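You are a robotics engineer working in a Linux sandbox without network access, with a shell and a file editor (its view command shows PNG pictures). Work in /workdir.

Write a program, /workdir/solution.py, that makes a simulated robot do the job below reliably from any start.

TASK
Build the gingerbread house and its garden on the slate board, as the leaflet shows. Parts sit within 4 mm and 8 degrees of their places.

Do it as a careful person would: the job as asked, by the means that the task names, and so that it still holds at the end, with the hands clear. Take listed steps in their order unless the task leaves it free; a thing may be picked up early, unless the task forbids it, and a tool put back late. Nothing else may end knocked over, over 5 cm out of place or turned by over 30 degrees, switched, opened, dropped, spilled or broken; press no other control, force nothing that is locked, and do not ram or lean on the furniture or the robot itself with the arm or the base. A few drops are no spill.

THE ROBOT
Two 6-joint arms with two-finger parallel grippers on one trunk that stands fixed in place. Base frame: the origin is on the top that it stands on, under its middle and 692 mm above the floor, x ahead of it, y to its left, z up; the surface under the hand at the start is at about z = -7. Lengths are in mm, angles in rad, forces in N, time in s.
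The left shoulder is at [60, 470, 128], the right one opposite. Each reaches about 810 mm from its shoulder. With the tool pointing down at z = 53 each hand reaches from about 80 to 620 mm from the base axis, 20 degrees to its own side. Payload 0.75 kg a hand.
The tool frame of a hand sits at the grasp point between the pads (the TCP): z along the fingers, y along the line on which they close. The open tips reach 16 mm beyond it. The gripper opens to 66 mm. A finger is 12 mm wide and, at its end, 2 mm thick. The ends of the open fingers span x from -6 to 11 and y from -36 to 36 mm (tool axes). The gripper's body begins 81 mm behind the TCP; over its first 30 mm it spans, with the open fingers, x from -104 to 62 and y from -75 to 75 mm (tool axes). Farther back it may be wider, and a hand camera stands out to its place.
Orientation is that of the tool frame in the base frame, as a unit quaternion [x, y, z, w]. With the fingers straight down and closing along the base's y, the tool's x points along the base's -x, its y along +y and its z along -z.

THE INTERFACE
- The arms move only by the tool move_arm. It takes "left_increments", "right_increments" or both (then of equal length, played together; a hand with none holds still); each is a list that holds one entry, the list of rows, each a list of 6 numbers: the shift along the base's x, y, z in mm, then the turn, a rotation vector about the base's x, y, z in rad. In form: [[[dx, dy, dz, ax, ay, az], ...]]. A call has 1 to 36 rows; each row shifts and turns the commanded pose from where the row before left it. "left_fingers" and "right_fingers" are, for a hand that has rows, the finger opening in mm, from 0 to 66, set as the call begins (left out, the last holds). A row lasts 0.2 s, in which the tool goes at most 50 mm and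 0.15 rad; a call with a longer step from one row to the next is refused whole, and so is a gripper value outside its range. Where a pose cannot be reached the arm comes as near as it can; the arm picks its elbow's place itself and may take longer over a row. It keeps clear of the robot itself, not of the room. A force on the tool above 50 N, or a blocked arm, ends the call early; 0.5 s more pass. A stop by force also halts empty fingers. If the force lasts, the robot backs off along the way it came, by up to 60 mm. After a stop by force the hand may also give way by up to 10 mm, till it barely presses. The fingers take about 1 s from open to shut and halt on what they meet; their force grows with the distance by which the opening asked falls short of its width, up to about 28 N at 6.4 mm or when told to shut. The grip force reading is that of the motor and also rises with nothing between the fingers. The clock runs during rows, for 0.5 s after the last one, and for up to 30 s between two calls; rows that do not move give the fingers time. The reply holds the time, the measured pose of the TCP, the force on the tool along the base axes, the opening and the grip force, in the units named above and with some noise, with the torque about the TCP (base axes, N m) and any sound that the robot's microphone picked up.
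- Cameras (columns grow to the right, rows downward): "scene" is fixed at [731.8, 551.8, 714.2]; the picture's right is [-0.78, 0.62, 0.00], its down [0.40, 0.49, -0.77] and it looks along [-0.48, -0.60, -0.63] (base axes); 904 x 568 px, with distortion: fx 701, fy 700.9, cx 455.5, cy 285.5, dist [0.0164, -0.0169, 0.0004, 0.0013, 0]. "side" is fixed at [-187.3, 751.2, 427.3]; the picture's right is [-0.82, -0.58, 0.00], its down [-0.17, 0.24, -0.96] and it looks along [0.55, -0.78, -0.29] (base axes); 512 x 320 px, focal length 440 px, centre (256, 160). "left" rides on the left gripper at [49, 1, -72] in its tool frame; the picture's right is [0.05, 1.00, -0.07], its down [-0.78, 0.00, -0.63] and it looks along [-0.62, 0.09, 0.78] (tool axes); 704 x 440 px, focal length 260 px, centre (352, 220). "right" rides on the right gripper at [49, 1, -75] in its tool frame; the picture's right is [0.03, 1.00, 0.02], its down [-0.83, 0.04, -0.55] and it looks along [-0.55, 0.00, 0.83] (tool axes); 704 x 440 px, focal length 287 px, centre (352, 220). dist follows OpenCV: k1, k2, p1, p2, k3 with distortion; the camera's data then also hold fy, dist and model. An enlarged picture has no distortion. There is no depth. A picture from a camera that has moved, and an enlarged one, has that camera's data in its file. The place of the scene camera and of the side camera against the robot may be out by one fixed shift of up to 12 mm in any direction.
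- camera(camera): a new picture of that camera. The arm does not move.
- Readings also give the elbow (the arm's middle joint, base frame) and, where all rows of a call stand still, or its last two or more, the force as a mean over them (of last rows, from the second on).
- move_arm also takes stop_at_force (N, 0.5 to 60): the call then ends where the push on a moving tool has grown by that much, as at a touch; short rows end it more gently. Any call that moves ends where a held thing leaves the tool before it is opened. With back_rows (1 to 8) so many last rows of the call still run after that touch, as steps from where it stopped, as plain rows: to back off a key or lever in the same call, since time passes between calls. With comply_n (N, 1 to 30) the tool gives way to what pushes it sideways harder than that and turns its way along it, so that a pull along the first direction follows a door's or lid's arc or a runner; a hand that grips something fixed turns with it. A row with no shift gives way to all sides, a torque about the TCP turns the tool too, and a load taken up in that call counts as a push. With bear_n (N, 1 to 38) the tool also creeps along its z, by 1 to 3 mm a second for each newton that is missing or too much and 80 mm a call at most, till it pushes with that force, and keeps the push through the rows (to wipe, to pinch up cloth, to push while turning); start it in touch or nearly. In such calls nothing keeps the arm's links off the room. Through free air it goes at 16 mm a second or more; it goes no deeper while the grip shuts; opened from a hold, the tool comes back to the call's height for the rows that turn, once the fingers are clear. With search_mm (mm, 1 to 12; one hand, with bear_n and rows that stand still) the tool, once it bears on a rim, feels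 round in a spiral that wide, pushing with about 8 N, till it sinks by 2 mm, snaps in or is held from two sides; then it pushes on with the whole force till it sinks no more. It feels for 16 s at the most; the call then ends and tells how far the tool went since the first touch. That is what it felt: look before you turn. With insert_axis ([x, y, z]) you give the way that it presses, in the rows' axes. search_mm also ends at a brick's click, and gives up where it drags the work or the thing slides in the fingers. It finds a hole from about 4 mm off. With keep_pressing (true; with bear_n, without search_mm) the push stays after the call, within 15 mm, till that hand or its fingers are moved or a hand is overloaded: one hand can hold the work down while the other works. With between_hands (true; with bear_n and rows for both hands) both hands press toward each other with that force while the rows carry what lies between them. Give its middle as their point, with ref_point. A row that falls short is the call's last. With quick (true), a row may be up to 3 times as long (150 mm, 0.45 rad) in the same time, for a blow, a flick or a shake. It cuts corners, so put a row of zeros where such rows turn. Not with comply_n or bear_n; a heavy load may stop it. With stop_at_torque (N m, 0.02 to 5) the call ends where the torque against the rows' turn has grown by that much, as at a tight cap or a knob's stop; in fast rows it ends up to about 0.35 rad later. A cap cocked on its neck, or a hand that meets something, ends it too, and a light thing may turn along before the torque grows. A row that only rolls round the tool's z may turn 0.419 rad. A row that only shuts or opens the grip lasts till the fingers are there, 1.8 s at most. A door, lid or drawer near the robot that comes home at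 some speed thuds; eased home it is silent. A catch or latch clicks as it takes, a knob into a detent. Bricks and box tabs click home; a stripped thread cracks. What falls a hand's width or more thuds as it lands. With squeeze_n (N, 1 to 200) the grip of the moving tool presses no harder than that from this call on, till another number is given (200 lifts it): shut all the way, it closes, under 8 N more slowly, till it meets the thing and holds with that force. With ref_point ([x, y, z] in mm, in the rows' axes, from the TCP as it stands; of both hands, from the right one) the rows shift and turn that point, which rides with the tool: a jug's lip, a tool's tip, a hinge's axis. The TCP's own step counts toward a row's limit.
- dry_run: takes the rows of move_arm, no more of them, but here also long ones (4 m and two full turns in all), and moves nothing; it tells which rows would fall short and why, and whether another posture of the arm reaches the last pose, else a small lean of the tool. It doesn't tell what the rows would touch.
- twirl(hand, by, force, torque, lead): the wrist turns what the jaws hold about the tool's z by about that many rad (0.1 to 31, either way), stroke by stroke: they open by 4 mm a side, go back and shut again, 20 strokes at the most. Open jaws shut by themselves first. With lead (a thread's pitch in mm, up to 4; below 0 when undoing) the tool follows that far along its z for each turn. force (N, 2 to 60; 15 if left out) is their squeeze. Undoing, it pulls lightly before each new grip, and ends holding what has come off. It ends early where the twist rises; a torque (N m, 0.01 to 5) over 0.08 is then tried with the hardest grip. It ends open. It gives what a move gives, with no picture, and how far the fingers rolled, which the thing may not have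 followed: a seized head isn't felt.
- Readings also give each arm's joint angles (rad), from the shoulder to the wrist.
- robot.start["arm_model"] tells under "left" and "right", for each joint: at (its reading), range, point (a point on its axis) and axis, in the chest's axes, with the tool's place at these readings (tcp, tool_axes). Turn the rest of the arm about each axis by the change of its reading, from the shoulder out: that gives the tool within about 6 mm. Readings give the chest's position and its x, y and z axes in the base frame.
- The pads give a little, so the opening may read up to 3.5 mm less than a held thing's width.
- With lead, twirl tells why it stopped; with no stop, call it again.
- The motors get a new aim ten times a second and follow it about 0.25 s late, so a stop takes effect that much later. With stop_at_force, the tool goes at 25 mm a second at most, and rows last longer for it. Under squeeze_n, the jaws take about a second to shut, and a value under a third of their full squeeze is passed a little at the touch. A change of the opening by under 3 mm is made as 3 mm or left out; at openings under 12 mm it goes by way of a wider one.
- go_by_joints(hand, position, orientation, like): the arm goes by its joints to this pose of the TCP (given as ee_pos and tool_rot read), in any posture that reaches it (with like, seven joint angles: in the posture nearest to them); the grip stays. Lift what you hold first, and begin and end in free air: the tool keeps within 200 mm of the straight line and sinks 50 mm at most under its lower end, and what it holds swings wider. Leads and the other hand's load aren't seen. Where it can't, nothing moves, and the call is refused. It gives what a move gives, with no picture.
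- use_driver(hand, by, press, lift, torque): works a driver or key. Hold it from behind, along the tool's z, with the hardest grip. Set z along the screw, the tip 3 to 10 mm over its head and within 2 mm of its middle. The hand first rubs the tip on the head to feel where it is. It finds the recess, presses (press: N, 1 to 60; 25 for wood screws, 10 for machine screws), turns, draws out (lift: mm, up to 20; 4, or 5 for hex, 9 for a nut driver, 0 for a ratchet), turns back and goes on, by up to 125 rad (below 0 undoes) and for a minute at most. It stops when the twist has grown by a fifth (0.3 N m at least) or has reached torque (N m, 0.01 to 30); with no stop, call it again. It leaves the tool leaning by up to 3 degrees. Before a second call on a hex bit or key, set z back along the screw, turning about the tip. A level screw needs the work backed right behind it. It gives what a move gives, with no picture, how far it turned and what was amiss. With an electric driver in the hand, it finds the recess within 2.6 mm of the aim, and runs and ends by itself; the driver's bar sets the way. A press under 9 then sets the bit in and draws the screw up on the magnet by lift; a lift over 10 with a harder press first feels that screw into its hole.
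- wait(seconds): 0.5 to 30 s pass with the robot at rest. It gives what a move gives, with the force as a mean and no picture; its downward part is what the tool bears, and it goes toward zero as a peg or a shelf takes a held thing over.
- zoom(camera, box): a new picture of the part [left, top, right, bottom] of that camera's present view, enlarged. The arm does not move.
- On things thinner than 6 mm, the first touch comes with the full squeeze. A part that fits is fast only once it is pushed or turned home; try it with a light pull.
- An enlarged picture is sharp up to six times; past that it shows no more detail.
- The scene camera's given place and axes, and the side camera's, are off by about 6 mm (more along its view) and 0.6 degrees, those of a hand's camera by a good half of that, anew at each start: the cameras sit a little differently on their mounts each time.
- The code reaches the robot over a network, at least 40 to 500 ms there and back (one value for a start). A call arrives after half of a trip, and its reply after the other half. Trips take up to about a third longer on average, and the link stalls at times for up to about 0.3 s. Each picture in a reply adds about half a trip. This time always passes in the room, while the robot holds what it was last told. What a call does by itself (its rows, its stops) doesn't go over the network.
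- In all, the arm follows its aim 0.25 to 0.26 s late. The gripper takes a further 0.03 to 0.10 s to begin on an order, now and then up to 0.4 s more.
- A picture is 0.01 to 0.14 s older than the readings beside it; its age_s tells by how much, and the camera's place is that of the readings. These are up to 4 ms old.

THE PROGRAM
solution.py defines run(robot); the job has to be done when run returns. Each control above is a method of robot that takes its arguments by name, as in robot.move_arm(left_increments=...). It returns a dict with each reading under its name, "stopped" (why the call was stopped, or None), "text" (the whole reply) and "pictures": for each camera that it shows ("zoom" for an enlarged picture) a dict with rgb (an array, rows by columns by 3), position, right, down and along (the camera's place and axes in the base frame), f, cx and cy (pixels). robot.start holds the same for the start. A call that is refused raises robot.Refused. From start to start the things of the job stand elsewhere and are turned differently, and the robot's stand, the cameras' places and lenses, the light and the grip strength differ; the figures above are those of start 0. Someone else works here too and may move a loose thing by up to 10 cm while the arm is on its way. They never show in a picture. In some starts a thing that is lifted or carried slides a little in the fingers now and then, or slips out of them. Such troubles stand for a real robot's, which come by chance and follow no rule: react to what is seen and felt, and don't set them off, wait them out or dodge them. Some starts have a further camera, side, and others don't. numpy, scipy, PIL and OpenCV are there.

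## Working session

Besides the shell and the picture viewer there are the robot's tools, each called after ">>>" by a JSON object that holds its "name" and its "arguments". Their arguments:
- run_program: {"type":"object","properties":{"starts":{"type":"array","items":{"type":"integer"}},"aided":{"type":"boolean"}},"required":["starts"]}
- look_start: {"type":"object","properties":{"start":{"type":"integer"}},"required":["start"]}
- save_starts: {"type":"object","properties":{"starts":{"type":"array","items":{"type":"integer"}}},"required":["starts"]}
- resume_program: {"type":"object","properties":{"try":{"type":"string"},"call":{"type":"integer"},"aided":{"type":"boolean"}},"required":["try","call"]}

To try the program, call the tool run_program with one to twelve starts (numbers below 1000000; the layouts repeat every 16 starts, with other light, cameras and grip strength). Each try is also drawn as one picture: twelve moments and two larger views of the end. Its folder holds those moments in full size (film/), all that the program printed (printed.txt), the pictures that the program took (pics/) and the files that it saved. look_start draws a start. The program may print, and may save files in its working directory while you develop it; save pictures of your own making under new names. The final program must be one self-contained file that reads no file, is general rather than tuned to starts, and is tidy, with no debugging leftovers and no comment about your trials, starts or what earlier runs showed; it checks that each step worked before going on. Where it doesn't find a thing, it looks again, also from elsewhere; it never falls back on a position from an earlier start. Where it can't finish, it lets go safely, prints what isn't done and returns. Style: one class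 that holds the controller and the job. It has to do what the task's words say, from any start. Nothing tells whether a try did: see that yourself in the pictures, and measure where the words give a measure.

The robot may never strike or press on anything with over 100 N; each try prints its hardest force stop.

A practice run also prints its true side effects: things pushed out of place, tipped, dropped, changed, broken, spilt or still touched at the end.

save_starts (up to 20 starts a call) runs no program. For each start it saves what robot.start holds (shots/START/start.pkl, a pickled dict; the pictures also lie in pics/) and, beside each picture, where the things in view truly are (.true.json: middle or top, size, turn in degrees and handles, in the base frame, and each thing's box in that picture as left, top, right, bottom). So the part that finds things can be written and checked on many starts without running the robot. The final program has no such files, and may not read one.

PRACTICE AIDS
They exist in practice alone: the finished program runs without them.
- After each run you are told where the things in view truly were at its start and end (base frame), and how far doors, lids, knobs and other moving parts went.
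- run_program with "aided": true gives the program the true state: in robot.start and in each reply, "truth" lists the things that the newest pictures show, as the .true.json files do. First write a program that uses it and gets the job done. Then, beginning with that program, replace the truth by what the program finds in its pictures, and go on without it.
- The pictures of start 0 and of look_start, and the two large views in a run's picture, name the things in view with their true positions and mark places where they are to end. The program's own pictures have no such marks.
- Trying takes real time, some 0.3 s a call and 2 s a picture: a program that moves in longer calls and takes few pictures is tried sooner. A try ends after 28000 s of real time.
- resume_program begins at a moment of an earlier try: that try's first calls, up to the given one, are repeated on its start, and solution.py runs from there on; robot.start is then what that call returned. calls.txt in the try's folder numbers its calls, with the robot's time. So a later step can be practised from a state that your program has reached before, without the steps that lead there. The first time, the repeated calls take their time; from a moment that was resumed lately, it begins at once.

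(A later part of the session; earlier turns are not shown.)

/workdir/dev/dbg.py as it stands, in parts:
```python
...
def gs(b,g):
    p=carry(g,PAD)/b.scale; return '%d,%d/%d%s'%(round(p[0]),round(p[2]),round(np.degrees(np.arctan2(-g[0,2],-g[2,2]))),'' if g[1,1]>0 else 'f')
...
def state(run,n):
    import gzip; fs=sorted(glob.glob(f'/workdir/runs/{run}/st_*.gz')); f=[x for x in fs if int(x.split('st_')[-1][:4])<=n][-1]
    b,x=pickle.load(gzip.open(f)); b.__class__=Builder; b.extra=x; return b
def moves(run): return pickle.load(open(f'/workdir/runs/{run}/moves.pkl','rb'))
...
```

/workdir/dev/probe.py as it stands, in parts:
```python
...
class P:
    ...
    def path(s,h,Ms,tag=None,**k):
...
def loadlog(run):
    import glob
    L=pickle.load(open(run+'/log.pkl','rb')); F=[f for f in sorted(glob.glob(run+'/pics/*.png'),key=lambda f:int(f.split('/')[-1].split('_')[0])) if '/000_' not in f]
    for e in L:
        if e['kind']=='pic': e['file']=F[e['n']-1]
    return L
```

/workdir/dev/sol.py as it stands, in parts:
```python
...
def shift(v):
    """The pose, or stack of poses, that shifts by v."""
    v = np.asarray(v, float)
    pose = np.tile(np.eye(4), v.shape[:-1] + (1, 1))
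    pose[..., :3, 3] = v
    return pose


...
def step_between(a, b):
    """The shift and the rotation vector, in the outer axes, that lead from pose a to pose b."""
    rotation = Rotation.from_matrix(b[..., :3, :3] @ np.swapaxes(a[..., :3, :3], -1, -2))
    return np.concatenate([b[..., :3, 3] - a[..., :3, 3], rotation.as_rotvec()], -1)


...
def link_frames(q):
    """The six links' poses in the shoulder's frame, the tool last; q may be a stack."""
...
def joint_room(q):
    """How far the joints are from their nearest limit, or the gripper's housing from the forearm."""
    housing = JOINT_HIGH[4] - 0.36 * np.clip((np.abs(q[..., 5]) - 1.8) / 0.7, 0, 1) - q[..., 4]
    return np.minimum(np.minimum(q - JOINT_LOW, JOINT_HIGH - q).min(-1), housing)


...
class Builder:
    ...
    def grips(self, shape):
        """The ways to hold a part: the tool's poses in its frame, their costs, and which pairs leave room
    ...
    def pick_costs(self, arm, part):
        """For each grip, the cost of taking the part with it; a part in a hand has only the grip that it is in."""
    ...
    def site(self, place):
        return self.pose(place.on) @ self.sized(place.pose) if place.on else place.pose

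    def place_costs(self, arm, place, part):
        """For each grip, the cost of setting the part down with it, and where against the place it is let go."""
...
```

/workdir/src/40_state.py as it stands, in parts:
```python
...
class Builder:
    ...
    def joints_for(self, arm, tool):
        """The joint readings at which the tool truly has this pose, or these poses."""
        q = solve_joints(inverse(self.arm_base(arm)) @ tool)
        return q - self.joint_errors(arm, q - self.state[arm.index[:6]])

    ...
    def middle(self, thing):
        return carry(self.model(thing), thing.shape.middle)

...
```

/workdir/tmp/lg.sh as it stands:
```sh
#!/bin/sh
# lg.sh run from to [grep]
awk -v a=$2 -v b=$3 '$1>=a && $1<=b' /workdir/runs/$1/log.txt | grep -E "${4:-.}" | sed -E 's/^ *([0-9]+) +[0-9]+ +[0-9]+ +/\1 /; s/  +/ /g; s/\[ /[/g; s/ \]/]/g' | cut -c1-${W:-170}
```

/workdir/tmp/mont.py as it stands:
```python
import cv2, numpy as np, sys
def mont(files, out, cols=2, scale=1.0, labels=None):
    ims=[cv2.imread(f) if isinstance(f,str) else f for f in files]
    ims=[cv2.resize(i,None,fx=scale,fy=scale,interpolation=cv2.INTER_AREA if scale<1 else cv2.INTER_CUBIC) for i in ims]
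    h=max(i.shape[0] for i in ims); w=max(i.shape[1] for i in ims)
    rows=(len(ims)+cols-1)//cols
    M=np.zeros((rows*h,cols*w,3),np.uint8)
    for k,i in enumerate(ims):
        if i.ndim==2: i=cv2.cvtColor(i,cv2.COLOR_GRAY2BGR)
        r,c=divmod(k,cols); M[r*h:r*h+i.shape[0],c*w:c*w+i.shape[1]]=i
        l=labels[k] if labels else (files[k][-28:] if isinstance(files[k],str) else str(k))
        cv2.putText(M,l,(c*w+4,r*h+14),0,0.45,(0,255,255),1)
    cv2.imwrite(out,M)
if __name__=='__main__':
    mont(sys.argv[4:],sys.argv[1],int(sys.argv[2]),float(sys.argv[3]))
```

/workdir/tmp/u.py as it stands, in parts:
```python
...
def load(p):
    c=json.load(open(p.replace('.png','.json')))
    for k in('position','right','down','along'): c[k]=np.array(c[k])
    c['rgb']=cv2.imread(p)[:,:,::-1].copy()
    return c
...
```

View /workdir/tmp/a.png

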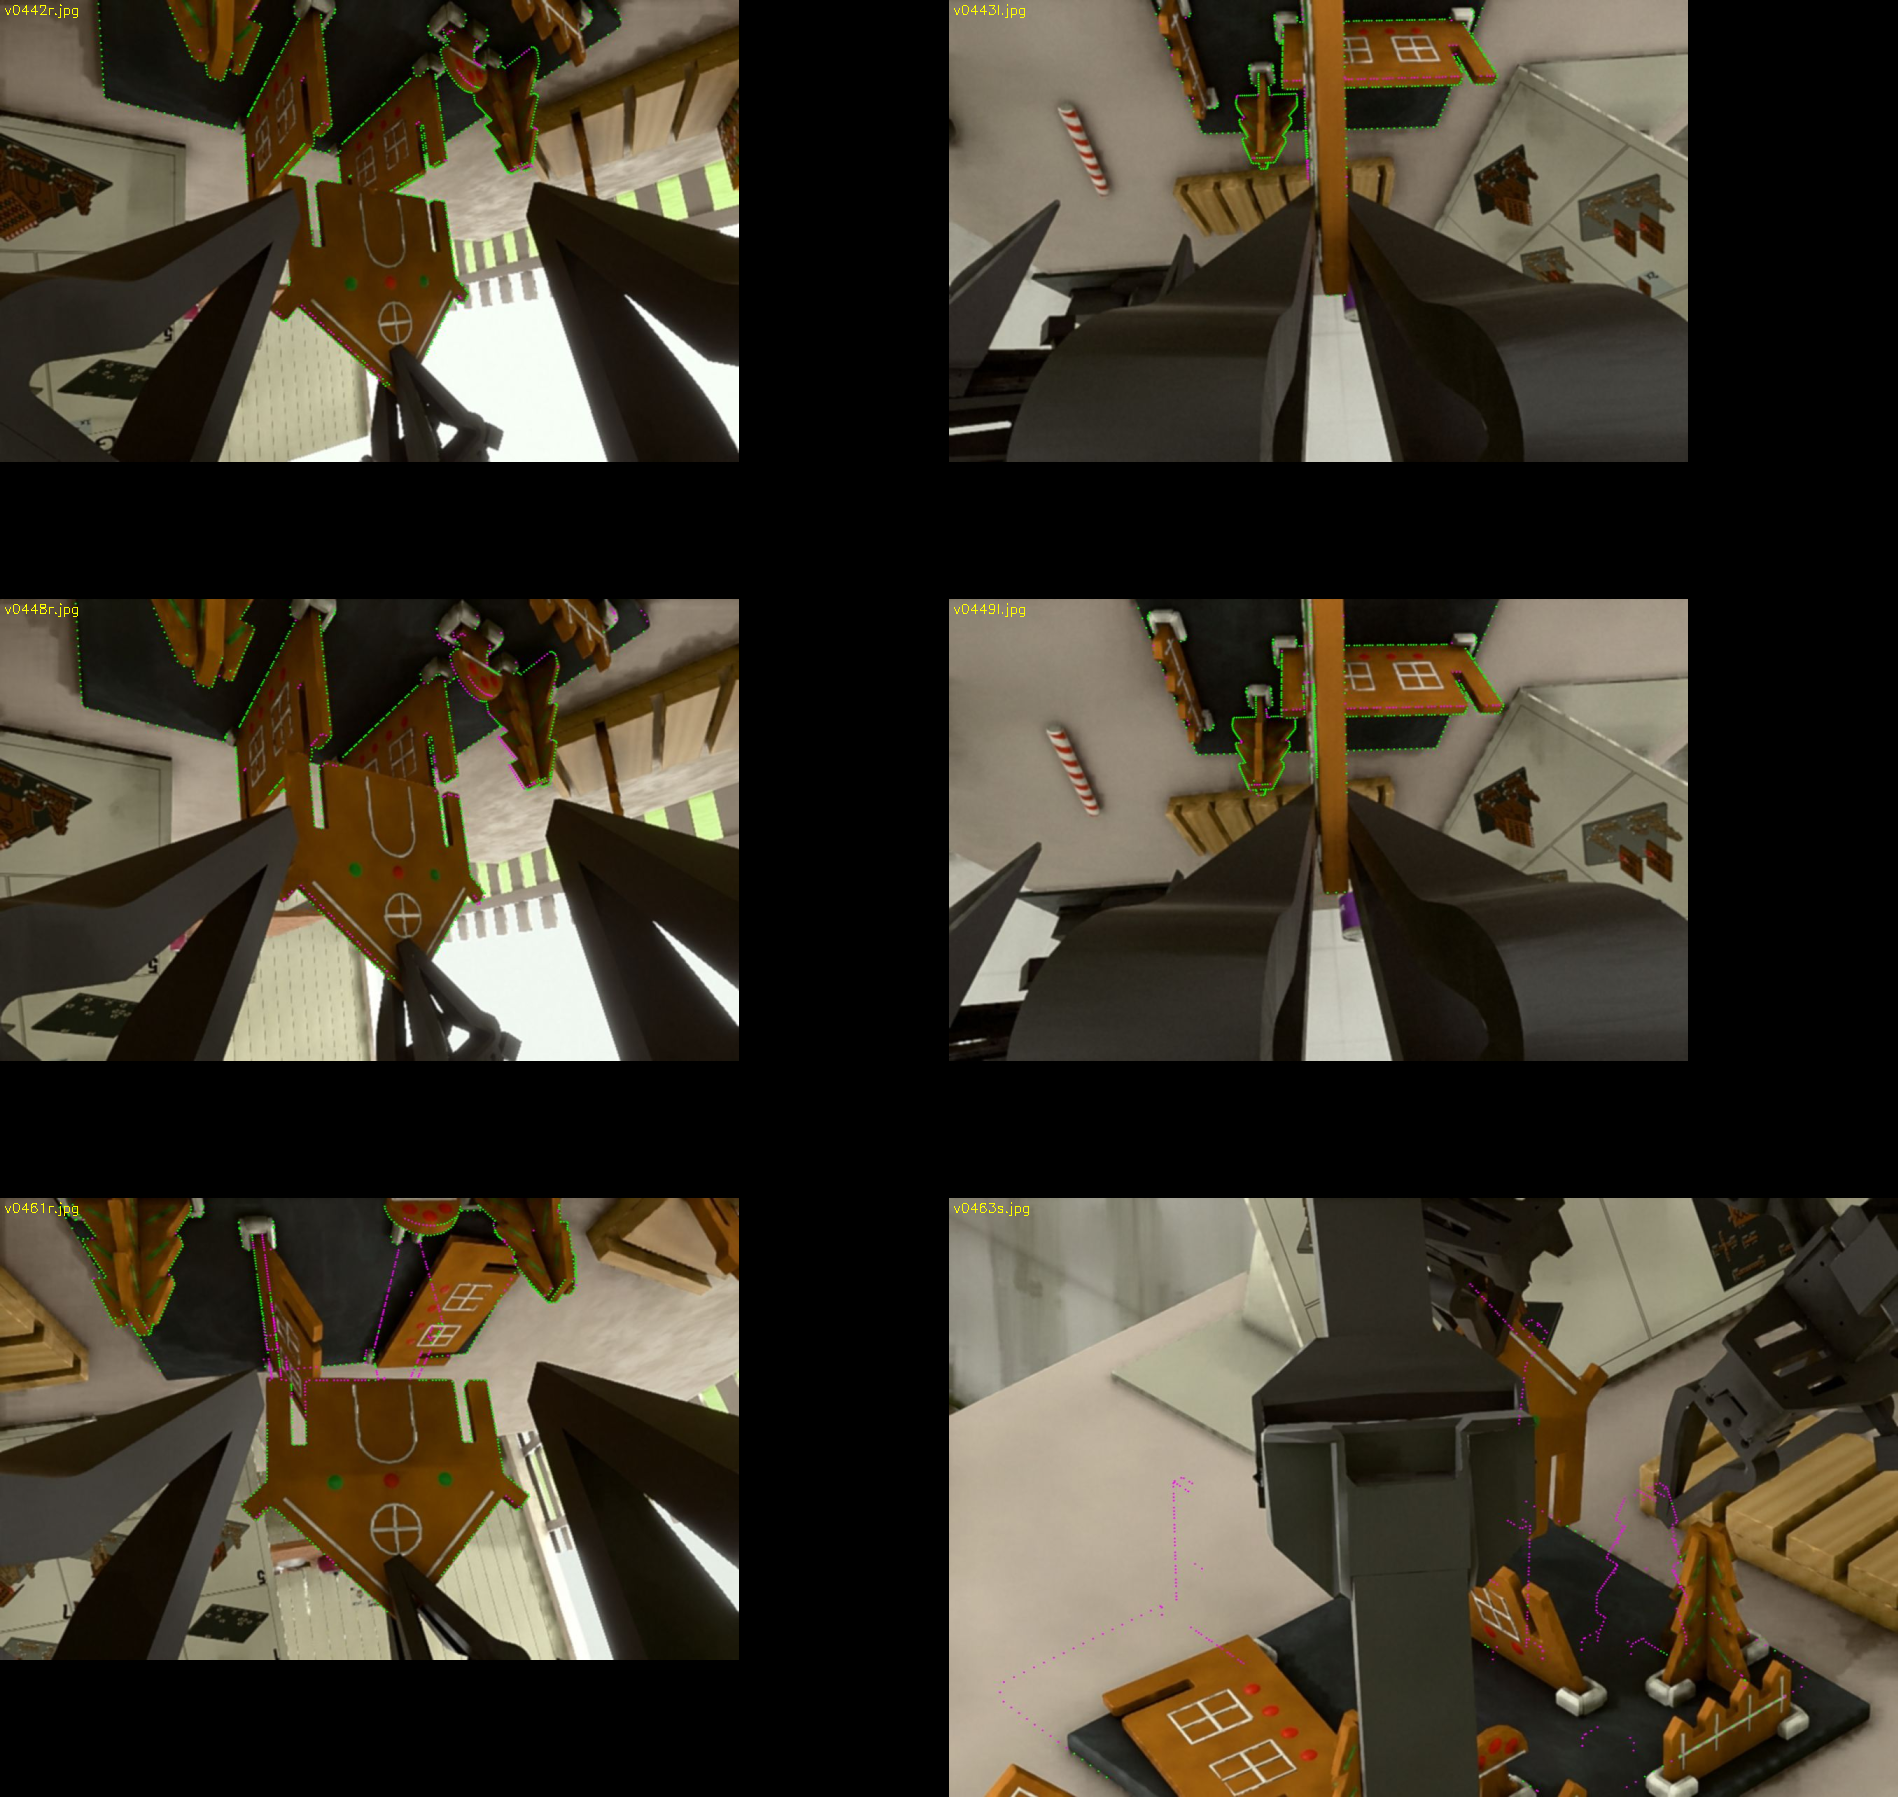

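```bash
cd /workdir && cat tmp/p4.py; python3 tmp/p4.py 016_start120 444 458; grep -nE '^(45[0-7])' runs/016_start120/calls.txt | cut -c1-250; ls runs/016_start120/pics | wc -l; ls runs/016_start120/film
```

```text
import sys; sys.path.insert(0,'/workdir/dev')
from dbg import *
run,a,b=sys.argv[1],int(sys.argv[2]),int(sys.argv[3])
for m in moves(run):
    if a<=m['n']<=b: print(m['n'],m['who'][:6],m['arm'][0],m['rows'],'q-goal',((m['q']-m['goal'])*1e3).round(),'cmd-goal',((m['cmd']-m['goal'])*1e3).round(),'eff',(m['effort']*1e3).round(),'lead',sd(m['lead']))
445 steer l 2 q-goal [  5.  -4.   2. -12.  -5.   2.] cmd-goal [  3. -46.  14.  -2. -20.   5.] eff [ -1. -22.   7.   3.  -5.   2.] lead [ 3.   0.9 -4.2  0.1 -0.   0.1]
446 steer l 2 q-goal [-1. -2. -1. -2. -2. -4.] cmd-goal [  0.  -4.  11.   4. -17.   5.] eff [ 3. 19.  9.  3. -5.  2.] lead [ 2.5  0.9 -5.4  0.4 -0.   0.1]
447 steer l 2 q-goal [-2.  2. -8.  3.  6. -9.] cmd-goal [  2. -25.  12.   2. -16.   6.] eff [-4. -4.  8.  1. -6.  2.] lead [ 1.9  0.6 -5.5  0.5 -0.1 -0.1]
450 steer l 1 q-goal [ 1.  2.  1. -1.  2.  1.] cmd-goal [ 5.  1. -4. -3. -8.  9.] eff [ -1.  19. -10.  -5.   5.   1.] lead [ 2.3  1.1 -5.9  0.5 -0.1 -0.1]
451 steer l 1 q-goal [ 1. -8.  5. -4.  3.  4.] cmd-goal [  2. -44.  13.   0. -18.   9.] eff [  5. -13.  11.  -5.  -5.  -0.] lead [ 2.7  1.2 -6.   0.5 -0.1 -0.1]
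452 steer l 1 q-goal [ 1. -5.  0. -3.  3.  0.] cmd-goal [  2.   2.  11.   4. -17.   7.] eff [-0. 33. 15.  0. -8.  3.] lead [ 2.7  1.2 -6.   0.5 -0.1 -0.1]
453 steer l 1 q-goal [ 1.  4. -1. -3.  3.  0.] cmd-goal [  2.   2.   2.   4. -17.   7.] eff [-0. 23. -3. -1. -2.  1.] lead [ 2.7  1.2 -6.   0.5 -0.1 -0.1]
454 steer l 2 q-goal [ -1. -17.   1.   2.  -1.  -7.] cmd-goal [  2. -43.  12.   3. -17.   8.] eff [-7. -1. 15.  0. -8.  4.] lead [ 2.7  1.2 -6.   0.5 -0.1 -0.1]
455 steer l 2 q-goal [  1. -10.  -3. -12.  -1.  -0.] cmd-goal [  4.   2.  -3.  -3. -10.   8.] eff [-1. 52.  8. -6. -1.  4.] lead [ 2.7  1.2 -6.   0.5 -0.1 -0.1]
456 steer l 1 q-goal [ 1.  0.  0. -1. -0.  2.] cmd-goal [  3. -14.  -5.   2.  -8.   6.] eff [  1.   9. -10.   3.   5.  -1.] lead [ 2.7  1.2 -6.   0.5 -0.1 -0.1]
457 steer l 3 q-goal [ 1.  8. -3. -1.  4.  3.] cmd-goal [ 2.  1. -4.  4. -8.  6.] eff [  1.  19. -10.   3.   4.  -2.] lead [ 2.7  1.2 -6.   0.5 -0.1 -0.1]
458 steer l 5 q-goal [ 0.  7. -1.  1.  1.  1.] cmd-goal [  2.  -2.   0.   4. -11.   6.] eff [ 1. 18. -9.  1.  5. -1.] lead [ 2.4  1.  -5.7  0.4 -0.1 -0. ]
450:450 660.4 s move_arm
451:451 661.4 s move_arm
452:452 662.4 s move_arm
453:453 663.4 s move_arm
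454:454 664.6 s move_arm
455:455 665.7 s move_arm
456:456 666.9 s move_arm
457:457 668.3 s move_arm
352
00_0s.png
01_28s.png
02_74s.png
03_118s.png
04_154s.png
05_194s.png
06_241s.png
07_301s.png
08_374s.png
09_516s.png
10_636s.png
11_761s.png
```

View /workdir/runs/016_start120/v0448r.jpg

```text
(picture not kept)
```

```bash
cd /workdir/runs/016_start120 && ls pics | grep -E '^(44|45|46|47)' | tr '\n' ' '; ls pics | head -12 | tr '\n' ' '; python3 - <<'E'
import json,glob
fs=sorted(glob.glob('pics/*.json'))
calls=[l.split() for l in open('calls.txt')]
z=[int(c[0]) for c in calls if c[-1]=='zoom']
print(len(fs),len(z))
fs=[f for f in fs if 'zoom' in f]
for n,f in zip(z,fs):
    if 360<n<480:
        d=json.load(open(f)); print(n,f[5:9],d['position'],d['along'],d['f'],d['cx'],d['cy'])
E
```

```text
449_zoom.json 449_zoom.png 450_zoom.json 450_zoom.png 451_zoom.json 451_zoom.png 456_zoom.json 456_zoom.png 457_zoom.json 457_zoom.png 463_zoom.json 463_zoom.png 464_zoom.json 464_zoom.png 468_zoom.json 468_zoom.png 469_zoom.json 469_zoom.png 472_zoom.json 472_zoom.png 475_zoom.json 475_zoom.png 000_left.json 000_left.png 000_right.json 000_right.png 000_scene.json 000_scene.png 000_side.json 000_side.png 002_zoom.json 002_zoom.png 003_zoom.json 003_zoom.png 176 172
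363 403_ [327.9, -69.3, 179.4] [0.5597, 0.7963, -0.2295] 686.3 332.7 416.8
364 404_ [490.4, 127.4, 198.1] [-0.2403, -0.0403, -0.9698] 292.3 352.0 220.0
365 406_ [-663.3, 1154.5, 1119.6] [0.5761, -0.6044, -0.5503] 4508.2 762.9 193.4
369 410_ [327.9, -69.3, 179.4] [0.5597, 0.7963, -0.2295] 787.6 322.5 472.5
370 411_ [488.7, 124.4, 177.4] [-0.237, -0.0106, -0.9715] 292.3 352.0 220.0
377 418_ [327.9, -69.3, 179.4] [0.5598, 0.7963, -0.2296] 861.3 306.8 517.1
378 419_ [488.2, 124.7, 164.3] [-0.2382, -0.0102, -0.9712] 292.3 352.0 220.0
381 422_ [327.9, -69.3, 179.4] [0.5598, 0.7963, -0.2296] 869.3 309.6 521.5
382 423_ [488.5, 123.5, 164.7] [-0.2246, -0.0081, -0.9744] 292.3 352.0 220.0
384 425_ [327.9, -69.3, 179.4] [0.5598, 0.7963, -0.2296] 861.3 306.8 517.1
385 426_ [486.9, 125.0, 165.2] [-0.214, -0.0141, -0.9768] 292.3 352.0 220.0
389 430_ [327.9, -69.3, 179.4] [0.5598, 0.7963, -0.2296] 875.8 302.7 525.4
390 431_ [471.4, 126.3, 205.0] [-0.2146, -0.0129, -0.9766] 292.3 352.0 220.0
393 434_ [274.4, 504.0, 221.8] [0.4775, -0.6613, -0.5785] 449.3 328.9 338.2
396 438_ [409.8, 527.8, 150.0] [-0.2856, -0.851, -0.4406] 320.6 344.3 241.2
407 449_ [494.4, -114.3, 222.5] [-0.3886, 0.5414, -0.7456] 424.8 355.2 350.4
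408 450_ [347.8, 27.0, 144.1] [0.9311, -0.0631, -0.3593] 292.3 352.0 220.0
409 451_ [-663.3, 1154.5, 1119.6] [0.5761, -0.6044, -0.5503] 4481.4 584.3 280.6
413 456_ [494.4, -114.2, 222.5] [-0.3885, 0.5415, -0.7456] 479.0 334.9 375.3
414 457_ [343.6, 26.2, 122.1] [0.9246, -0.0583, -0.3765] 292.3 352.0 220.0
420 463_ [494.5, -114.2, 222.5] [-0.3885, 0.5415, -0.7456] 489.0 329.1 377.7
421 464_ [345.5, 24.7, 113.6] [0.9254, -0.0554, -0.3749] 292.3 352.0 220.0
425 468_ [494.5, -114.2, 222.5] [-0.3885, 0.5415, -0.7456] 502.0 329.4 377.2
426 469_ [324.1, 25.1, 148.9] [0.927, -0.0497, -0.3716] 350.5 344.2 263.8
429 472_ [532.2, 312.7, 228.9] [-0.5777, 0.3533, -0.7358] 526.3 351.1 315.4
432 475_ [422.3, 273.1, 217.3] [0.3141, 0.7826, -0.5375] 292.3 352.0 220.0
442 486_ [242.5, -50.4, 201.6] [0.8431, 0.5102, -0.1699] 326.0 363.6 268.9
443 487_ [415.2, 152.3, 280.5] [0.018, -0.8484, -0.529] 292.3 352.0 220.0
444 488_ [-663.3, 1154.5, 1119.6] [0.5761, -0.6044, -0.5503] 3637.2 561.7 286.2
448 492_ [242.5, -50.4, 201.7] [0.8431, 0.5102, -0.1698] 357.6 368.8 295.0
449 493_ [412.3, 153.7, 260.4] [0.0359, -0.8353, -0.5485] 292.3 352.0 220.0
461 506_ [216.3, 48.4, 234.7] [0.9513, 0.0336, -0.3066] 380.1 342.0 267.0
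462 507_ [415.6, 155.1, 279.5] [-0.0086, -0.8499, -0.5269] 292.3 352.0 220.0
463 508_ [-663.3, 1154.5, 1119.6] [0.5761, -0.6044, -0.5503] 3656.5 564.7 283.8
467 512_ [216.3, 48.4, 234.7] [0.9513, 0.0334, -0.3066] 424.8 348.8 296.5
468 513_ [417.6, 163.6, 247.7] [-0.0228, -0.9006, -0.434] 292.3 352.0 220.0
475 520_ [216.3, 48.4, 234.7] [0.9513, 0.0335, -0.3066] 517.0 359.8 360.5
476 521_ [417.1, 162.0, 206.0] [-0.0262, -0.9022, -0.4305] 292.3 352.0 220.0
```

```bash
cd /workdir && cat dev/off.py | head -60
```

```text
"""offline replay of the survey probes"""
import os; os.environ['OPENBLAS_NUM_THREADS']='1'
import sys,glob,time,pickle; sys.path[:0]=['/workdir/dev','/workdir/tmp']
from sol import *
import probe,u
from mont import mont
cv2.setNumThreads(1)
np.set_printoptions(precision=1,suppress=True,linewidth=200)
def setup(n):
    run=sorted(glob.glob(f'/workdir/runs/0[01][09]_start{n}'))[-1]; L=probe.loadlog(run)
    st=dict(L[0]['r']); st['pictures']={c:u.load(f'{run}/pics/000_{c}.png') for c in('scene','left','right')}
    b=Builder(Record(start=st)); P={}; truth={}
    for e in L:
        if e['kind']!='pic': continue
        for a in b.arms: b.read(a,e['r'])
        for t in e['truth']: truth[t['name'],tuple(np.round(np.array(t['centre'])/15))]=t
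        if e['tag']!='scene': P.setdefault(e['tag'],[]).append(b.develop(b.cameras[e['cam']],u.load(e['file'])))
    return b,P,list(truth.values())
def err(b,t,truth):
    key={'board':'slate board','wide rack':'wide biscuit','narrow rack':'narrow biscuit'}.get(t.kind,t.kind)
    G=getattr(b,'G',np.eye(4)); m=carry(G,b.middle(t)); c=min([x for x in truth if key in x['name']],key=lambda x:length(x['centre']-m),default=None)
    if c is None: return np.full(4,np.nan)
    p=G@b.pose(t); return np.r_[m-c['centre'],(np.degrees(np.arctan2(p[1,0],p[0,0]))-c['yaw']+90)%180-90]
def draw(b,pic,things=None,k=2,tracks=None):
    im=cv2.resize(pic.rgb[:,:,::-1],None,fx=k,fy=k,interpolation=cv2.INTER_CUBIC).clip(0,255).astype(np.uint8)
    for t in b.outlines(pic,things or b.things) if tracks is None else [t for t in tracks if t.picture is pic]:
        t.points,t.normals=b.edge_points(t.thing,pic.pose[:3,3],t.samples); b.linearise(t); w,f=edge_candidates(pic,t.pixels,t.across,t.cues,3)
        ok=(f*np.exp(-.5*(w/(1.5*np.hypot(.45,.15*t.grain))[:,None])**2)).sum(1)>.12
        for p,o in zip(t.pixels,ok): cv2.circle(im,tuple(np.round((p+.5)*k*16-8).astype(int).tolist()),12,(0,255,0) if o else (255,0,255),-1,cv2.LINE_AA,4)
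    return im
def align(b,truth):
    b.G=np.eye(4); ts=[t for t in b.things if 'rack' not in t.kind and t.kind not in('leaflet','stick rest')]
    for _ in range(2):
        A=np.array([carry(b.G,b.middle(t)) for t in ts]); E=np.array([err(b,t,truth)[:3] for t in ts]); ok=length(E)<20; A=A[ok]; B=A-E[ok]
        R=np.eye(4); R[:3,:3]=Rotation.align_vectors(B-B.mean(0),A-A.mean(0))[0].as_matrix(); b.G=shift(B.mean(0))@R@shift(-A.mean(0))@b.G
def one(n):
    t0=time.time(); b,P,truth=setup(n); S=P['survey']+P['scenefull']
    ok=[b.find_board(S)]+[b.find_rack(r,S) for r in b.racks]; lead=[]
    tb=[t for t in truth if t['name']=='slate board'][0]
    b.fuse_each(S,b.things)
    for p in P['rack']: p.pose=b.lens_pose(p.camera,p.q)
    for r in b.racks:
        V=b.best_views(P['rack'],r,4); b.fuse_each(V,[r,b.board]); lead.append(b.read_rack(r,r.stock,V)); b.fuse_each(V,[r]+r.stock)
    for p in S: p.pose=b.lens_pose(p.camera,p.q)
    ok.append(b.find_candy(S)); b.find_leaflet(S); b.find_rest(S); b.map_room(S); align(b,truth)
    print(n,np.array(ok,int),f"s {b.scale/((tb['size'][0]+tb['size'][1])/550):.4f}",err(b,b.board,truth),'lead',np.array(lead,int),*[np.abs([err(b,p,truth) for p in r.stock]).max(0) for r in b.racks],'candy',err(b,b.candy,truth) if b.knows(b.candy) else '',f'{time.time()-t0:.0f}s',flush=True)
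    return b,P,truth
def job(n):
    b,P,truth=one(n); b.robot=None; pickle.dump((b,{k:[p.pose for p in v] for k,v in P.items()}),open(f'/workdir/tmp/st{n}.pkl','wb'))
def restore(n):
    _,P,truth=setup(n); b,poses=pickle.load(open(f'/workdir/tmp/st{n}.pkl','rb'))
    for k in P:
        for p,m in zip(P[k],poses[k]): p.pose=m
    return b,P,truth
if __name__=='__main__':
    import multiprocessing as mp
    mp.Pool(2).map(job,[int(a) for a in sys.argv[1:]] or range(96,112),1)
```

```bash
cd /workdir && python3 - <<'E'
import sys; sys.path[:0]=['dev','tmp']
import probe
L=probe.loadlog('runs/009_start96')
for e in L:
    if e['kind']=='pic' and e['truth']:
        for t in e['truth'][:3]: print(t)
        break
E
cat tmp/u.py | head -20; du -sh runs; df -h /workdir | tail -1; ls -la runs/016_start120/st_* | head -3
```

```text
{'name': 'slate board', 'centre': [302.0, -55.0, 2.0], 'size': [289.0, 241.0, 18.0], 'yaw': -90.0, 'tilt': 0, 'foot_top_z': [-7.0, 11.0]}
{'name': 'gingerbread side wall', 'centre': [154.0, 290.0, 45.0], 'size': [135.0, 7.0, 77.0], 'yaw': 91.0, 'tilt': 0, 'foot_top_z': [6.0, 83.0]}
{'name': 'gingerbread side wall', 'centre': [278.0, 291.0, 45.0], 'size': [135.0, 7.0, 77.0], 'yaw': -89.0, 'tilt': 0, 'foot_top_z': [6.0, 83.0]}
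import cv2, json, numpy as np, sys
sys.path.insert(0,'/workdir/tmp')
from mont import mont
def load(p):
    c=json.load(open(p.replace('.png','.json')))
    for k in('position','right','down','along'): c[k]=np.array(c[k])
    c['rgb']=cv2.imread(p)[:,:,::-1].copy()
    return c
def proj(c,P):
    d=P-c['position']; z=d@c['along']
    return np.stack([c['f']*(d@c['right'])/z+c['cx'],c['f']*(d@c['down'])/z+c['cy']],-1)
def rect(c,o,ex,ey,xr,yr,k=4,grid=10,off=0.5):
    xs=np.arange(xr[0],xr[1],1/k); ys=np.arange(yr[1],yr[0],-1/k)
    P=np.array(o)+xs[None,:,None]*np.array(ex)+ys[:,None,None]*np.array(ey)
    uv=(proj(c,P)-off).astype(np.float32)
    im=cv2.remap(c['rgb'][:,:,::-1],uv[...,0],uv[...,1],cv2.INTER_CUBIC)
    if grid:
        ov=im.copy()
        for x in range(int(np.ceil(xr[0]/grid))*grid,int(xr[1]),grid):
            u=int(round((x-xr[0])*k)); cv2.line(ov,(u,0),(u,im.shape[0]),(255,255,0),1)
2.7G	runs
/dev/vda        252G  4.8G   77G   6% /
-rw-r--r-- 1 agent agent  7778899 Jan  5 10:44 runs/016_start120/st_0028_overview.gz
-rw-r--r-- 1 agent agent 10371402 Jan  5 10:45 runs/016_start120/st_0040_plan.gz
-rw-r--r-- 1 agent agent 10414001 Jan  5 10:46 runs/016_start120/st_0074_plan.gz
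```

```bash
cd /workdir && cat tmp/p3.py; python3 - <<'E'
import sys; sys.path[:0]=['dev','tmp']
from dbg import *
b=state('016_start116',577)
c=b.candy; pl=b.places[-1]
G=b.grips(c.shape)
print(len(G.poses), b.middle(c), b.site(pl)[:3,3])
for b.room in b.rooms:
  for a in b.arms:
    pc=b.pick_costs(a,c); lc,_=b.place_costs(a,pl,c)
    print(a.name,'pick',np.isfinite(pc).sum(),pc.min(),'place',np.isfinite(lc).sum(),lc.min())
for a in b.arms:
    q=b.joints_for(a,b.site(pl)@G.poses); r=joint_room(q); 
    for i in np.argsort(-r)[:3]: print(a.name,gs(b,G.poses[i]),r[i].round(2),np.array2string(q[i],precision=2))
E
```

```text
import sys; sys.path.insert(0,'/workdir/dev')
from dbg import *
np.set_printoptions(precision=2)
def why(b,arm,q,**k):
    things,room=b.things,b.room; out={}
    b.room=room*0+99
    for t in things:
        if t.arm: continue
        out[t.kind]=min(out.get(t.kind,99),b.clearance(arm,q[None],spared=[x for x in things if x is not t],alone=True)[0])
    out['self']=b.clearance(arm,q[None],spared=things,alone=True)[0]; out['other']=b.clearance(arm,q[None],spared=things)[0]
    b.room=room; out['room']=b.clearance(arm,q[None],spared=things,alone=True)[0]
    return {k:round(float(v),1) for k,v in out.items() if v<min(30,out['self']) or k=='self'}
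if __name__=='__main__':
  for run,n,side in (('015_start119',51,0),('015_start119',211,1),('015_start115',213,1),('015_start116',630,1)):
    b=state(run,n); a=b.arms[side]; print(run,n,a.q,joint_room(a.q),a.gap,why(b,a,a.q))
    goal=b.high_postures(a,20); goal=goal[b.clearance(a,goal)>30][:4]
    print([None if (r:=b.route(a,g,alone=True)) is None else len(r) for g in goal])
68 [ 218.7 -343.1   -3.7] [205.3  90.6 140.7]
left pick 0 inf place 4 1.8844161412924854
right pick 31 1.498617625015921 place 0 inf
left pick 0 inf place 4 1.8844161412924854
right pick 31 1.498617625015921 place 0 inf
left pick 0 inf place 4 1.8844161412924854
right pick 31 1.498617625015921 place 0 inf
left -30,10/30f 0.82 [-1.38  0.17  1.68  0.56  1.31 -1.63]
left -30,10/20f 0.82 [-1.3   0.17  1.63  0.37  1.32 -1.48]
left -15,10/30f 0.81 [-1.42  0.16  1.68  0.56  1.33 -1.66]
right 30,10/40 0.46 [ 1.62  0.71  0.89 -0.74  1.51 -1.68]
right 30,10/50 0.46 [ 1.67  0.71  0.97 -0.92  1.48 -1.57]
right 15,10/50 0.46 [ 1.64  0.71  0.97 -0.92  1.46 -1.59]
```

```bash
cd /workdir && tmp/lg.sh 016_start127 551 620 | cut -c1-150
```

```text
551 JUMP roof panel [1.8 3.5 -0.1 -2. 0.1 -2.9]
551 fuse rs bo:149/0.97/0.1 to:94/0.88/0.1 fe:180/0.77/0.1 lo:87/0.90/0.1 si:47/0.98/0.1 ga:55/0.91/0.1 ro:71/0.89/5.4 up:208/0.92/0.2
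551 INSPECTED [0.1 0.6 0.4 -0. -0.1 -0.2] False
551 PLAN candy stick -> candy stick 7.6 room 0 [('right', '0,10/-10'), ('left', '30,10/60')] [0. 0. 0. 0. 0. 0.]
552 travel right 14 gap 65.8 q [0.85 0.32 1.98 -0.34 1.72 2.48]
553 fuse r ca:146/0.92/0.3
554 set_fingers right 1 gap 24.2
555 travel right 20 gap 24.2 q [-0.07 -0.49 2.69 0.21 0.79 -0.74]
556 fuse r ca:128/0.93/0.3
557 grasp r [1.1 0.3 -7.9] left [0. -0.7 -0.5 -0.2 0.2 -0.3] P -0.3
558 grasp r [3.6 1.5 -24.1] left [-1.3 0.2 -1.7 -0.1 0.4 -0.4] P -1.1
559 settle r [-0.9 0.5 -4.7] left [0.4 0. -0.6 0.1 -0.1 0.1] P -0.4
560 pressure_after r [0.7 0.2 -2.3] left [0.4 0. -0.2 0.1 -0.2 0.] P 0.2
561 pressure_after r [0.6 0.2 -1.9] left [-1.1 0.4 -0.4 0. 0.1 0.] P -0.2
562 pressure_after r [-0.9 0.5 -2.1] left [-1.2 0.2 0.1 -0.1 0. 0.1] P 0.6
563 set_fingers right 1 gap 11.3
564 set_fingers right 1 gap 11.3
565 grasp r [0. 0. 6.] left [-0.9 -0.6 1.7 -0.2 -0.4 -0.] P -11.3
566 grasp r [-0.9 -0.6 32.] left [0.2 1. 0.9 -0.2 -0.2 0.3] P -10.8
567 travel right 33 gap 11.3 q [1.02 0.22 1.48 0.2 0.91 -0.34]
568 travel left 16 gap 13.9 q [-0.64 0.67 0.73 -0.83 1.75 2.42]
569 set_fingers left 1 gap 65.5
570 fuse l ro:32/0.97/0.1 ro:7/0.00/0.1 ca*:107/0.68/0.8 [-0.2 0.2 -0.6 -0. -0.4 -0.6]
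571 set_fingers left 1 gap 24.5
572 travel left 34 gap 24.5 q [-0.79 0.24 1.39 -0.58 1.24 -1.99]
573 fuse l ro:9/0.89/0.1 ro:9/0.89/0.3 ca*:62/1.00/0.4 [-0.6 0.2 -0.5 0.3 -0.3 -0.4]
574 grasp l [-3.8 -8.8 -6.2] left [2.2 1.7 -1.5 0.2 0.5 0.] P 0.1
575 grasp l [-2.5 -12.7 -20.] left [2.2 1.2 2. -0.3 -0.2 0.2] P 0.7
576 settle l [1.6 -0.6 -0.4] left [0.7 0.4 -0.9 0.1 0.1 0.2] P -0.4
577 pressure_after l [0.2 -1.2 -2.8] left [-0.7 0.2 -0.6 0.2 0.1 0.1] P 1.1
578 pressure_after l [-1.2 -1.3 -2.6] left [0.3 0.2 -0.4 0.2 0.1 0.1] P -0.2
579 set_fingers left 1 gap 11.3
580 set_fingers left 1 gap 11.3
581 set_fingers right 1 gap 20.2
582 withdraw r [-1.1 -3.9 6.9] left [0.5 0.5 -1.1 -0.1 -0.1 0.] P -7.6
583 withdraw r [-4. -16.1 28.2] left [0.6 1.1 -4.2 -0.4 0.1 -0.1] P -8.7
584 travel left 6 gap 11.3 q [-0.51 0.01 2.07 -1.2 1.01 -1.32]
585 travel right 12 gap 20.2 q [1.45 0.48 1.07 -0.71 1.26 1.66]
586 set_fingers right 1 gap 66.0
589 fuse rls ga:25/0.12/0.1 ga:13/0.54/0.3 ro:179/0.80/0.1 ro:243/0.87/2.7 ca*:254/0.81/1.3 [0.3 -0.2 1.3 0.3 0.2 0.1]
590 set_down l [0.9 0.9 -10.4] left [1.1 0.7 -0.6 0.4 0.3 0.1] P 0.5
591 set_down l [1.1 0.7 -7.6] left [1.5 -0.1 -0.3 0.4 0.2 0.1] P -0.0
592 set_down l [1.5 -0.1 -6.3] left [-0. 0.5 -1.6 0.5 0.3 0.] P 0.1
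594 fuse rl ga:13/0.54/0.1 ro:90/0.71/0.1 ro:144/0.86/0.6 ca*:172/0.88/1.7 [0.4 -0.1 0.9 0.5 0.1 -0.1]
595 pressure_after l [0.2 0.2 -5.1] left [0.5 0.2 -2.6 0.6 0.1 0.1] P 1.7
596 pressure_after l [0.5 0.2 -2.6] left [0.6 0.1 -2. 0.3 0.1 0.3] P 3.0
597 set_down l [0.6 0.1 3.] left [1.1 -0.8 1.5 -0.2 -0.1 0.2] P -3.4
599 fuse rl ga:12/0.58/0.2 ro:49/0.88/0.4 ro:144/0.97/1.6 ca*:173/0.88/0.5 [0.4 -0.2 0.8 0.7 -0.1 -0.2]
600 pressure_after l [0.6 -0.9 -3.8] left [-0.3 0.4 -4.2 0.4 0.4 0.2] P 0.3
601 pressure_after l [-0.3 0.4 -4.2] left [0.3 0. -2.4 0.3 0.2 0.2] P 0.2
602 pressure_after l [0.3 0. -4.4] left [0.2 -0. -4. 0.3 0.1 -0.] P 1.7
603 pressure_after l [0.2 -0. -4.] left [-0.1 -0.1 -3.9 0.3 0.1 -0.1] P 2.4
604 set_down l [-0.1 -0.1 3.1] left [0.2 -0.1 -1.2 0.1 0.5 0.5] P -3.9
606 fuse rl ga:12/0.50/0.4 ro:53/0.83/0.2 ro:143/0.94/0.2 ca*:175/0.81/0.5 [0.2 -0.2 1.1 0.9 -1. -0.3]
607 settle l [0. 0.3 -3.1] left [-1.5 1.1 -4.4 0.3 0.5 0.1] P -0.4
608 settle l [-1.5 1.1 -4.4] left [-0.3 0.6 -2.5 0.3 0.3 0.1] P -0.2
609 settle l [-0.3 0.6 -2.5] left [0.6 0. -0.4 0. 0.2 0.3] P 0.2
610 pressure_after l [0.6 0. -4.4] left [-0.1 1.1 -2.2 0.4 0.2 0.2] P 0.9
611 pressure_after l [-0.1 1.1 -4.2] left [-0.6 1. -3.8 0.5 0.2 -0.] P 1.4
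612 pressure_after l [-0.6 1. -3.8] left [-0.6 1. -3.8 0.5 0.2 -0.] P 1.9
613 set_down l [-0.6 1. 3.2] left [-0.4 -0. -0.6 -0. 0.2 -0.1] P -4.2
615 fuse rl ga:10/1.00/0.5 ga:11/0.64/0.4 ro:52/0.77/0.6 ro:137/0.93/0.3 ca*:174/0.86/0.5 [0.5 -0.3 1.9 1.1 -1.4 -0.3]
616 pressure_after l [-0.3 -0.5 -5.9] left [-0.7 -0.4 -5.2 0.4 0.6 -0.4] P 0.4
617 pressure_after l [-0.7 -0.4 -5.2] left [-0.7 -0.4 -3.5 0.3 0.3 -0.4] P 0.2
617 TOLD Trouble: the candy stick did not go in
618 back_off l [0. 0. 6.] left [0.4 0.9 -3. 0.1 0.3 0.4] P -5.2
619 back_off l [0.4 0.9 11.] left [-1.4 0.3 -3.3 0.2 0.4 0.3] P -4.1
619 PLAN candy stick -> candy stick 3.3 room 0 [('left', '30,9/60')] [0. 0. 0. 0. 0. 0.]
620 travel left 3 gap 11.3 q [-0.5 0.01 2.1 -1.25 1. -1.25]
```

```bash
cd /workdir && cat > dev/probe_again.py <<'E'
"""repeat the logged steer commands of a run after a resume, with a picture after each"""
import sys; sys.path[:0]=['/workdir/dev','/workdir/tmp']
from dbg import *
def again(robot,run,a,b,cam,box,keys):
    M=moves(run); cmd={}
    pose=lambda m: shift(SHOULDER*(1,1 if m['arm']=='left' else -1,1))@link_frames(m['cmd'])[5]
    def pic(n):
        r=robot.zoom(camera=cam,box=box); cv2.imwrite('w%d.jpg'%n,np.array(r['pictures']['zoom']['rgb'])[:,:,::-1])
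        print(n,[(t['centre'],t['yaw'],t['tilt']) for t in r.get('truth',[]) if any(k in t['name'] for k in keys)],file=open('again.txt','a'))
    pic(a)
    for m in M:
        if a<m['n']<=b:
            row=step_between(cmd[m['arm']],pose(m))/m['rows']
            robot.move_arm(**{m['arm']+'_increments':[[row.tolist()]*m['rows']]}); pic(m['n'])
        cmd[m['arm']]=pose(m)
E
cat > solution.py <<'E'
import sys; sys.path.insert(0,'/workdir/dev')
import probe_again
def run(robot): probe_again.again(robot,'016_start120',449,458,'right',[130,0,560,269],['wall','gable'])
E
```

```text
(no output)
```

>>> {"name": "resume_program", "arguments": {"try": "016_start120", "call": 449, "aided": true}}

```text
start 120: the program ran to its end; ended at 673 s after 19 calls; force stops 0; side effects: ginger gable is still touched; picture: runs/017_start120/film.png
truly, at the start (base frame, mm): slate board middle [431.0, 82.0, 1.0], turned -94.0 degrees; gingerbread side wall middle [370.0, 395.0, 47.0], turned -112.0 degrees; gingerbread side wall middle [329.0, 411.0, 47.0], turned -112.0 degrees; gingerbread gable middle [411.0, 379.0, 75.0], turned 68.0 degrees; gingerbread gable middle [452.0, 363.0, 75.0], turned 68.0 degrees; gingerbread lower tree half middle [453.0, -176.0, 49.0], turned -89.0 degrees; gingerbread lower tree half middle [412.0, -177.0, 49.0], turned 91.0 degrees; gingerbread upper tree half middle [371.0, -178.0, 49.0], turned -89.0 degrees; gingerbread upper tree half middle [494.0, -175.0, 49.0], turned 92.0 degrees; gingerbread fence middle [249.0, -181.0, 27.0], turned 91.0 degrees; gingerbread fence middle [290.0, -180.0, 27.0], turned 91.0 degrees; gingerbread toadstool middle [330.0, -179.0, 30.0], turned 91.0 degrees; gingerbread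 roof panel middle [288.0, 428.0, 51.0], turned -112.0 degrees; gingerbread roof panel middle [247.0, 444.0, 51.0], turned -112.0 degrees; candy stick middle [153.0, -81.0, -2.0], turned 71.0 degrees; narrow biscuit rack middle [371.0, -178.0, 6.0], turned -89.0 degrees
truly, at the end (base frame, mm): slate board middle [432.0, 84.0, 1.0], turned -94.0 degrees; gingerbread side wall middle [470.0, 46.0, 41.0], turned -4.0 degrees; gingerbread side wall middle [489.0, 182.0, 10.0], turned -12.0 degrees; gingerbread gable middle [411.0, 379.0, 75.0], turned 68.0 degrees; gingerbread gable middle [417.0, 87.0, 187.0], turned -95.0 degrees; gingerbread lower tree half middle [372.0, -24.0, 45.0], turned -94.0 degrees; gingerbread lower tree half middle [387.0, 200.0, 45.0], turned 86.0 degrees; gingerbread upper tree half middle [372.0, -23.0, 45.0], turned -3.0 degrees; gingerbread upper tree half middle [387.0, 202.0, 45.0], turned -4.0 degrees; gingerbread fence middle [317.0, 23.0, 22.0], turned 86.0 degrees; gingerbread fence middle [325.0, 161.0, 22.0], turned -94.0 degrees; gingerbread toadstool middle [371.0, 132.0, 26.0], turned 86.0 degrees; gingerbread roof panel middle [288.0, 428.0, 51.0], turned -112.0 degrees; gingerbread roof panel middle [247.0, 444.0, 51.0], turned -112.0 degrees; candy stick middle [153.0, -81.0, -2.0], turned 71.0 degrees; narrow biscuit rack middle [372.0, -178.0, 6.0], turned -89.0 degrees
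```

```bash
cd /workdir/runs/017_start120 && cat again.txt; python3 ../../tmp/mont.py ../../tmp/a.png 3 0.75 w449.jpg w452.jpg w453.jpg w454.jpg w455.jpg w457.jpg
```

```text
449 [([469.0, 32.0, 43.0], -4.0, 0), ([476.0, 132.0, 43.0], -4.0, 0), ([411.0, 379.0, 75.0], 68.0, 0), ([419.0, 85.0, 157.0], -93.0, 0)]
450 [([469.0, 32.0, 43.0], -4.0, 0), ([476.0, 132.0, 43.0], -4.0, 0), ([411.0, 379.0, 75.0], 68.0, 0), ([417.0, 83.0, 154.0], -95.0, 2)]
451 [([469.0, 32.0, 43.0], -4.0, 0), ([476.0, 133.0, 43.0], -4.0, 2), ([411.0, 379.0, 75.0], 68.0, 0), ([416.0, 85.0, 153.0], -95.0, 1)]
452 [([470.0, 35.0, 43.0], -4.0, 4), ([476.0, 136.0, 42.0], -4.0, 7), ([411.0, 379.0, 75.0], 68.0, 0), ([416.0, 87.0, 149.0], -95.0, 4)]
453 [([470.0, 36.0, 43.0], -4.0, 6), ([477.0, 137.0, 42.0], -3.0, 9), ([411.0, 379.0, 75.0], 68.0, 0), ([417.0, 87.0, 147.0], -95.0, 5)]
454 [([470.0, 37.0, 43.0], -4.0, 6), ([477.0, 137.0, 42.0], -3.0, 11), ([411.0, 379.0, 75.0], 68.0, 0), ([418.0, 87.0, 146.0], -95.0, 6)]
455 [([470.0, 36.0, 43.0], -4.0, 5), ([477.0, 137.0, 42.0], -4.0, 10), ([411.0, 379.0, 75.0], 68.0, 0), ([417.0, 86.0, 145.0], -95.0, 6)]
456 [([469.0, 36.0, 43.0], -4.0, 6), ([489.0, 182.0, 10.0], -12.0, 96), ([411.0, 379.0, 75.0], 68.0, 0), ([417.0, 86.0, 150.0], -95.0, 6)]
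457 [([470.0, 46.0, 41.0], -4.0, 20), ([489.0, 182.0, 10.0], -12.0, 90), ([411.0, 379.0, 75.0], 68.0, 0), ([417.0, 87.0, 162.0], -95.0, 6)]
458 [([470.0, 46.0, 41.0], -4.0, 20), ([489.0, 182.0, 10.0], -12.0, 90), ([411.0, 379.0, 75.0], 68.0, 0), ([417.0, 87.0, 187.0], -95.0, 6)]
```

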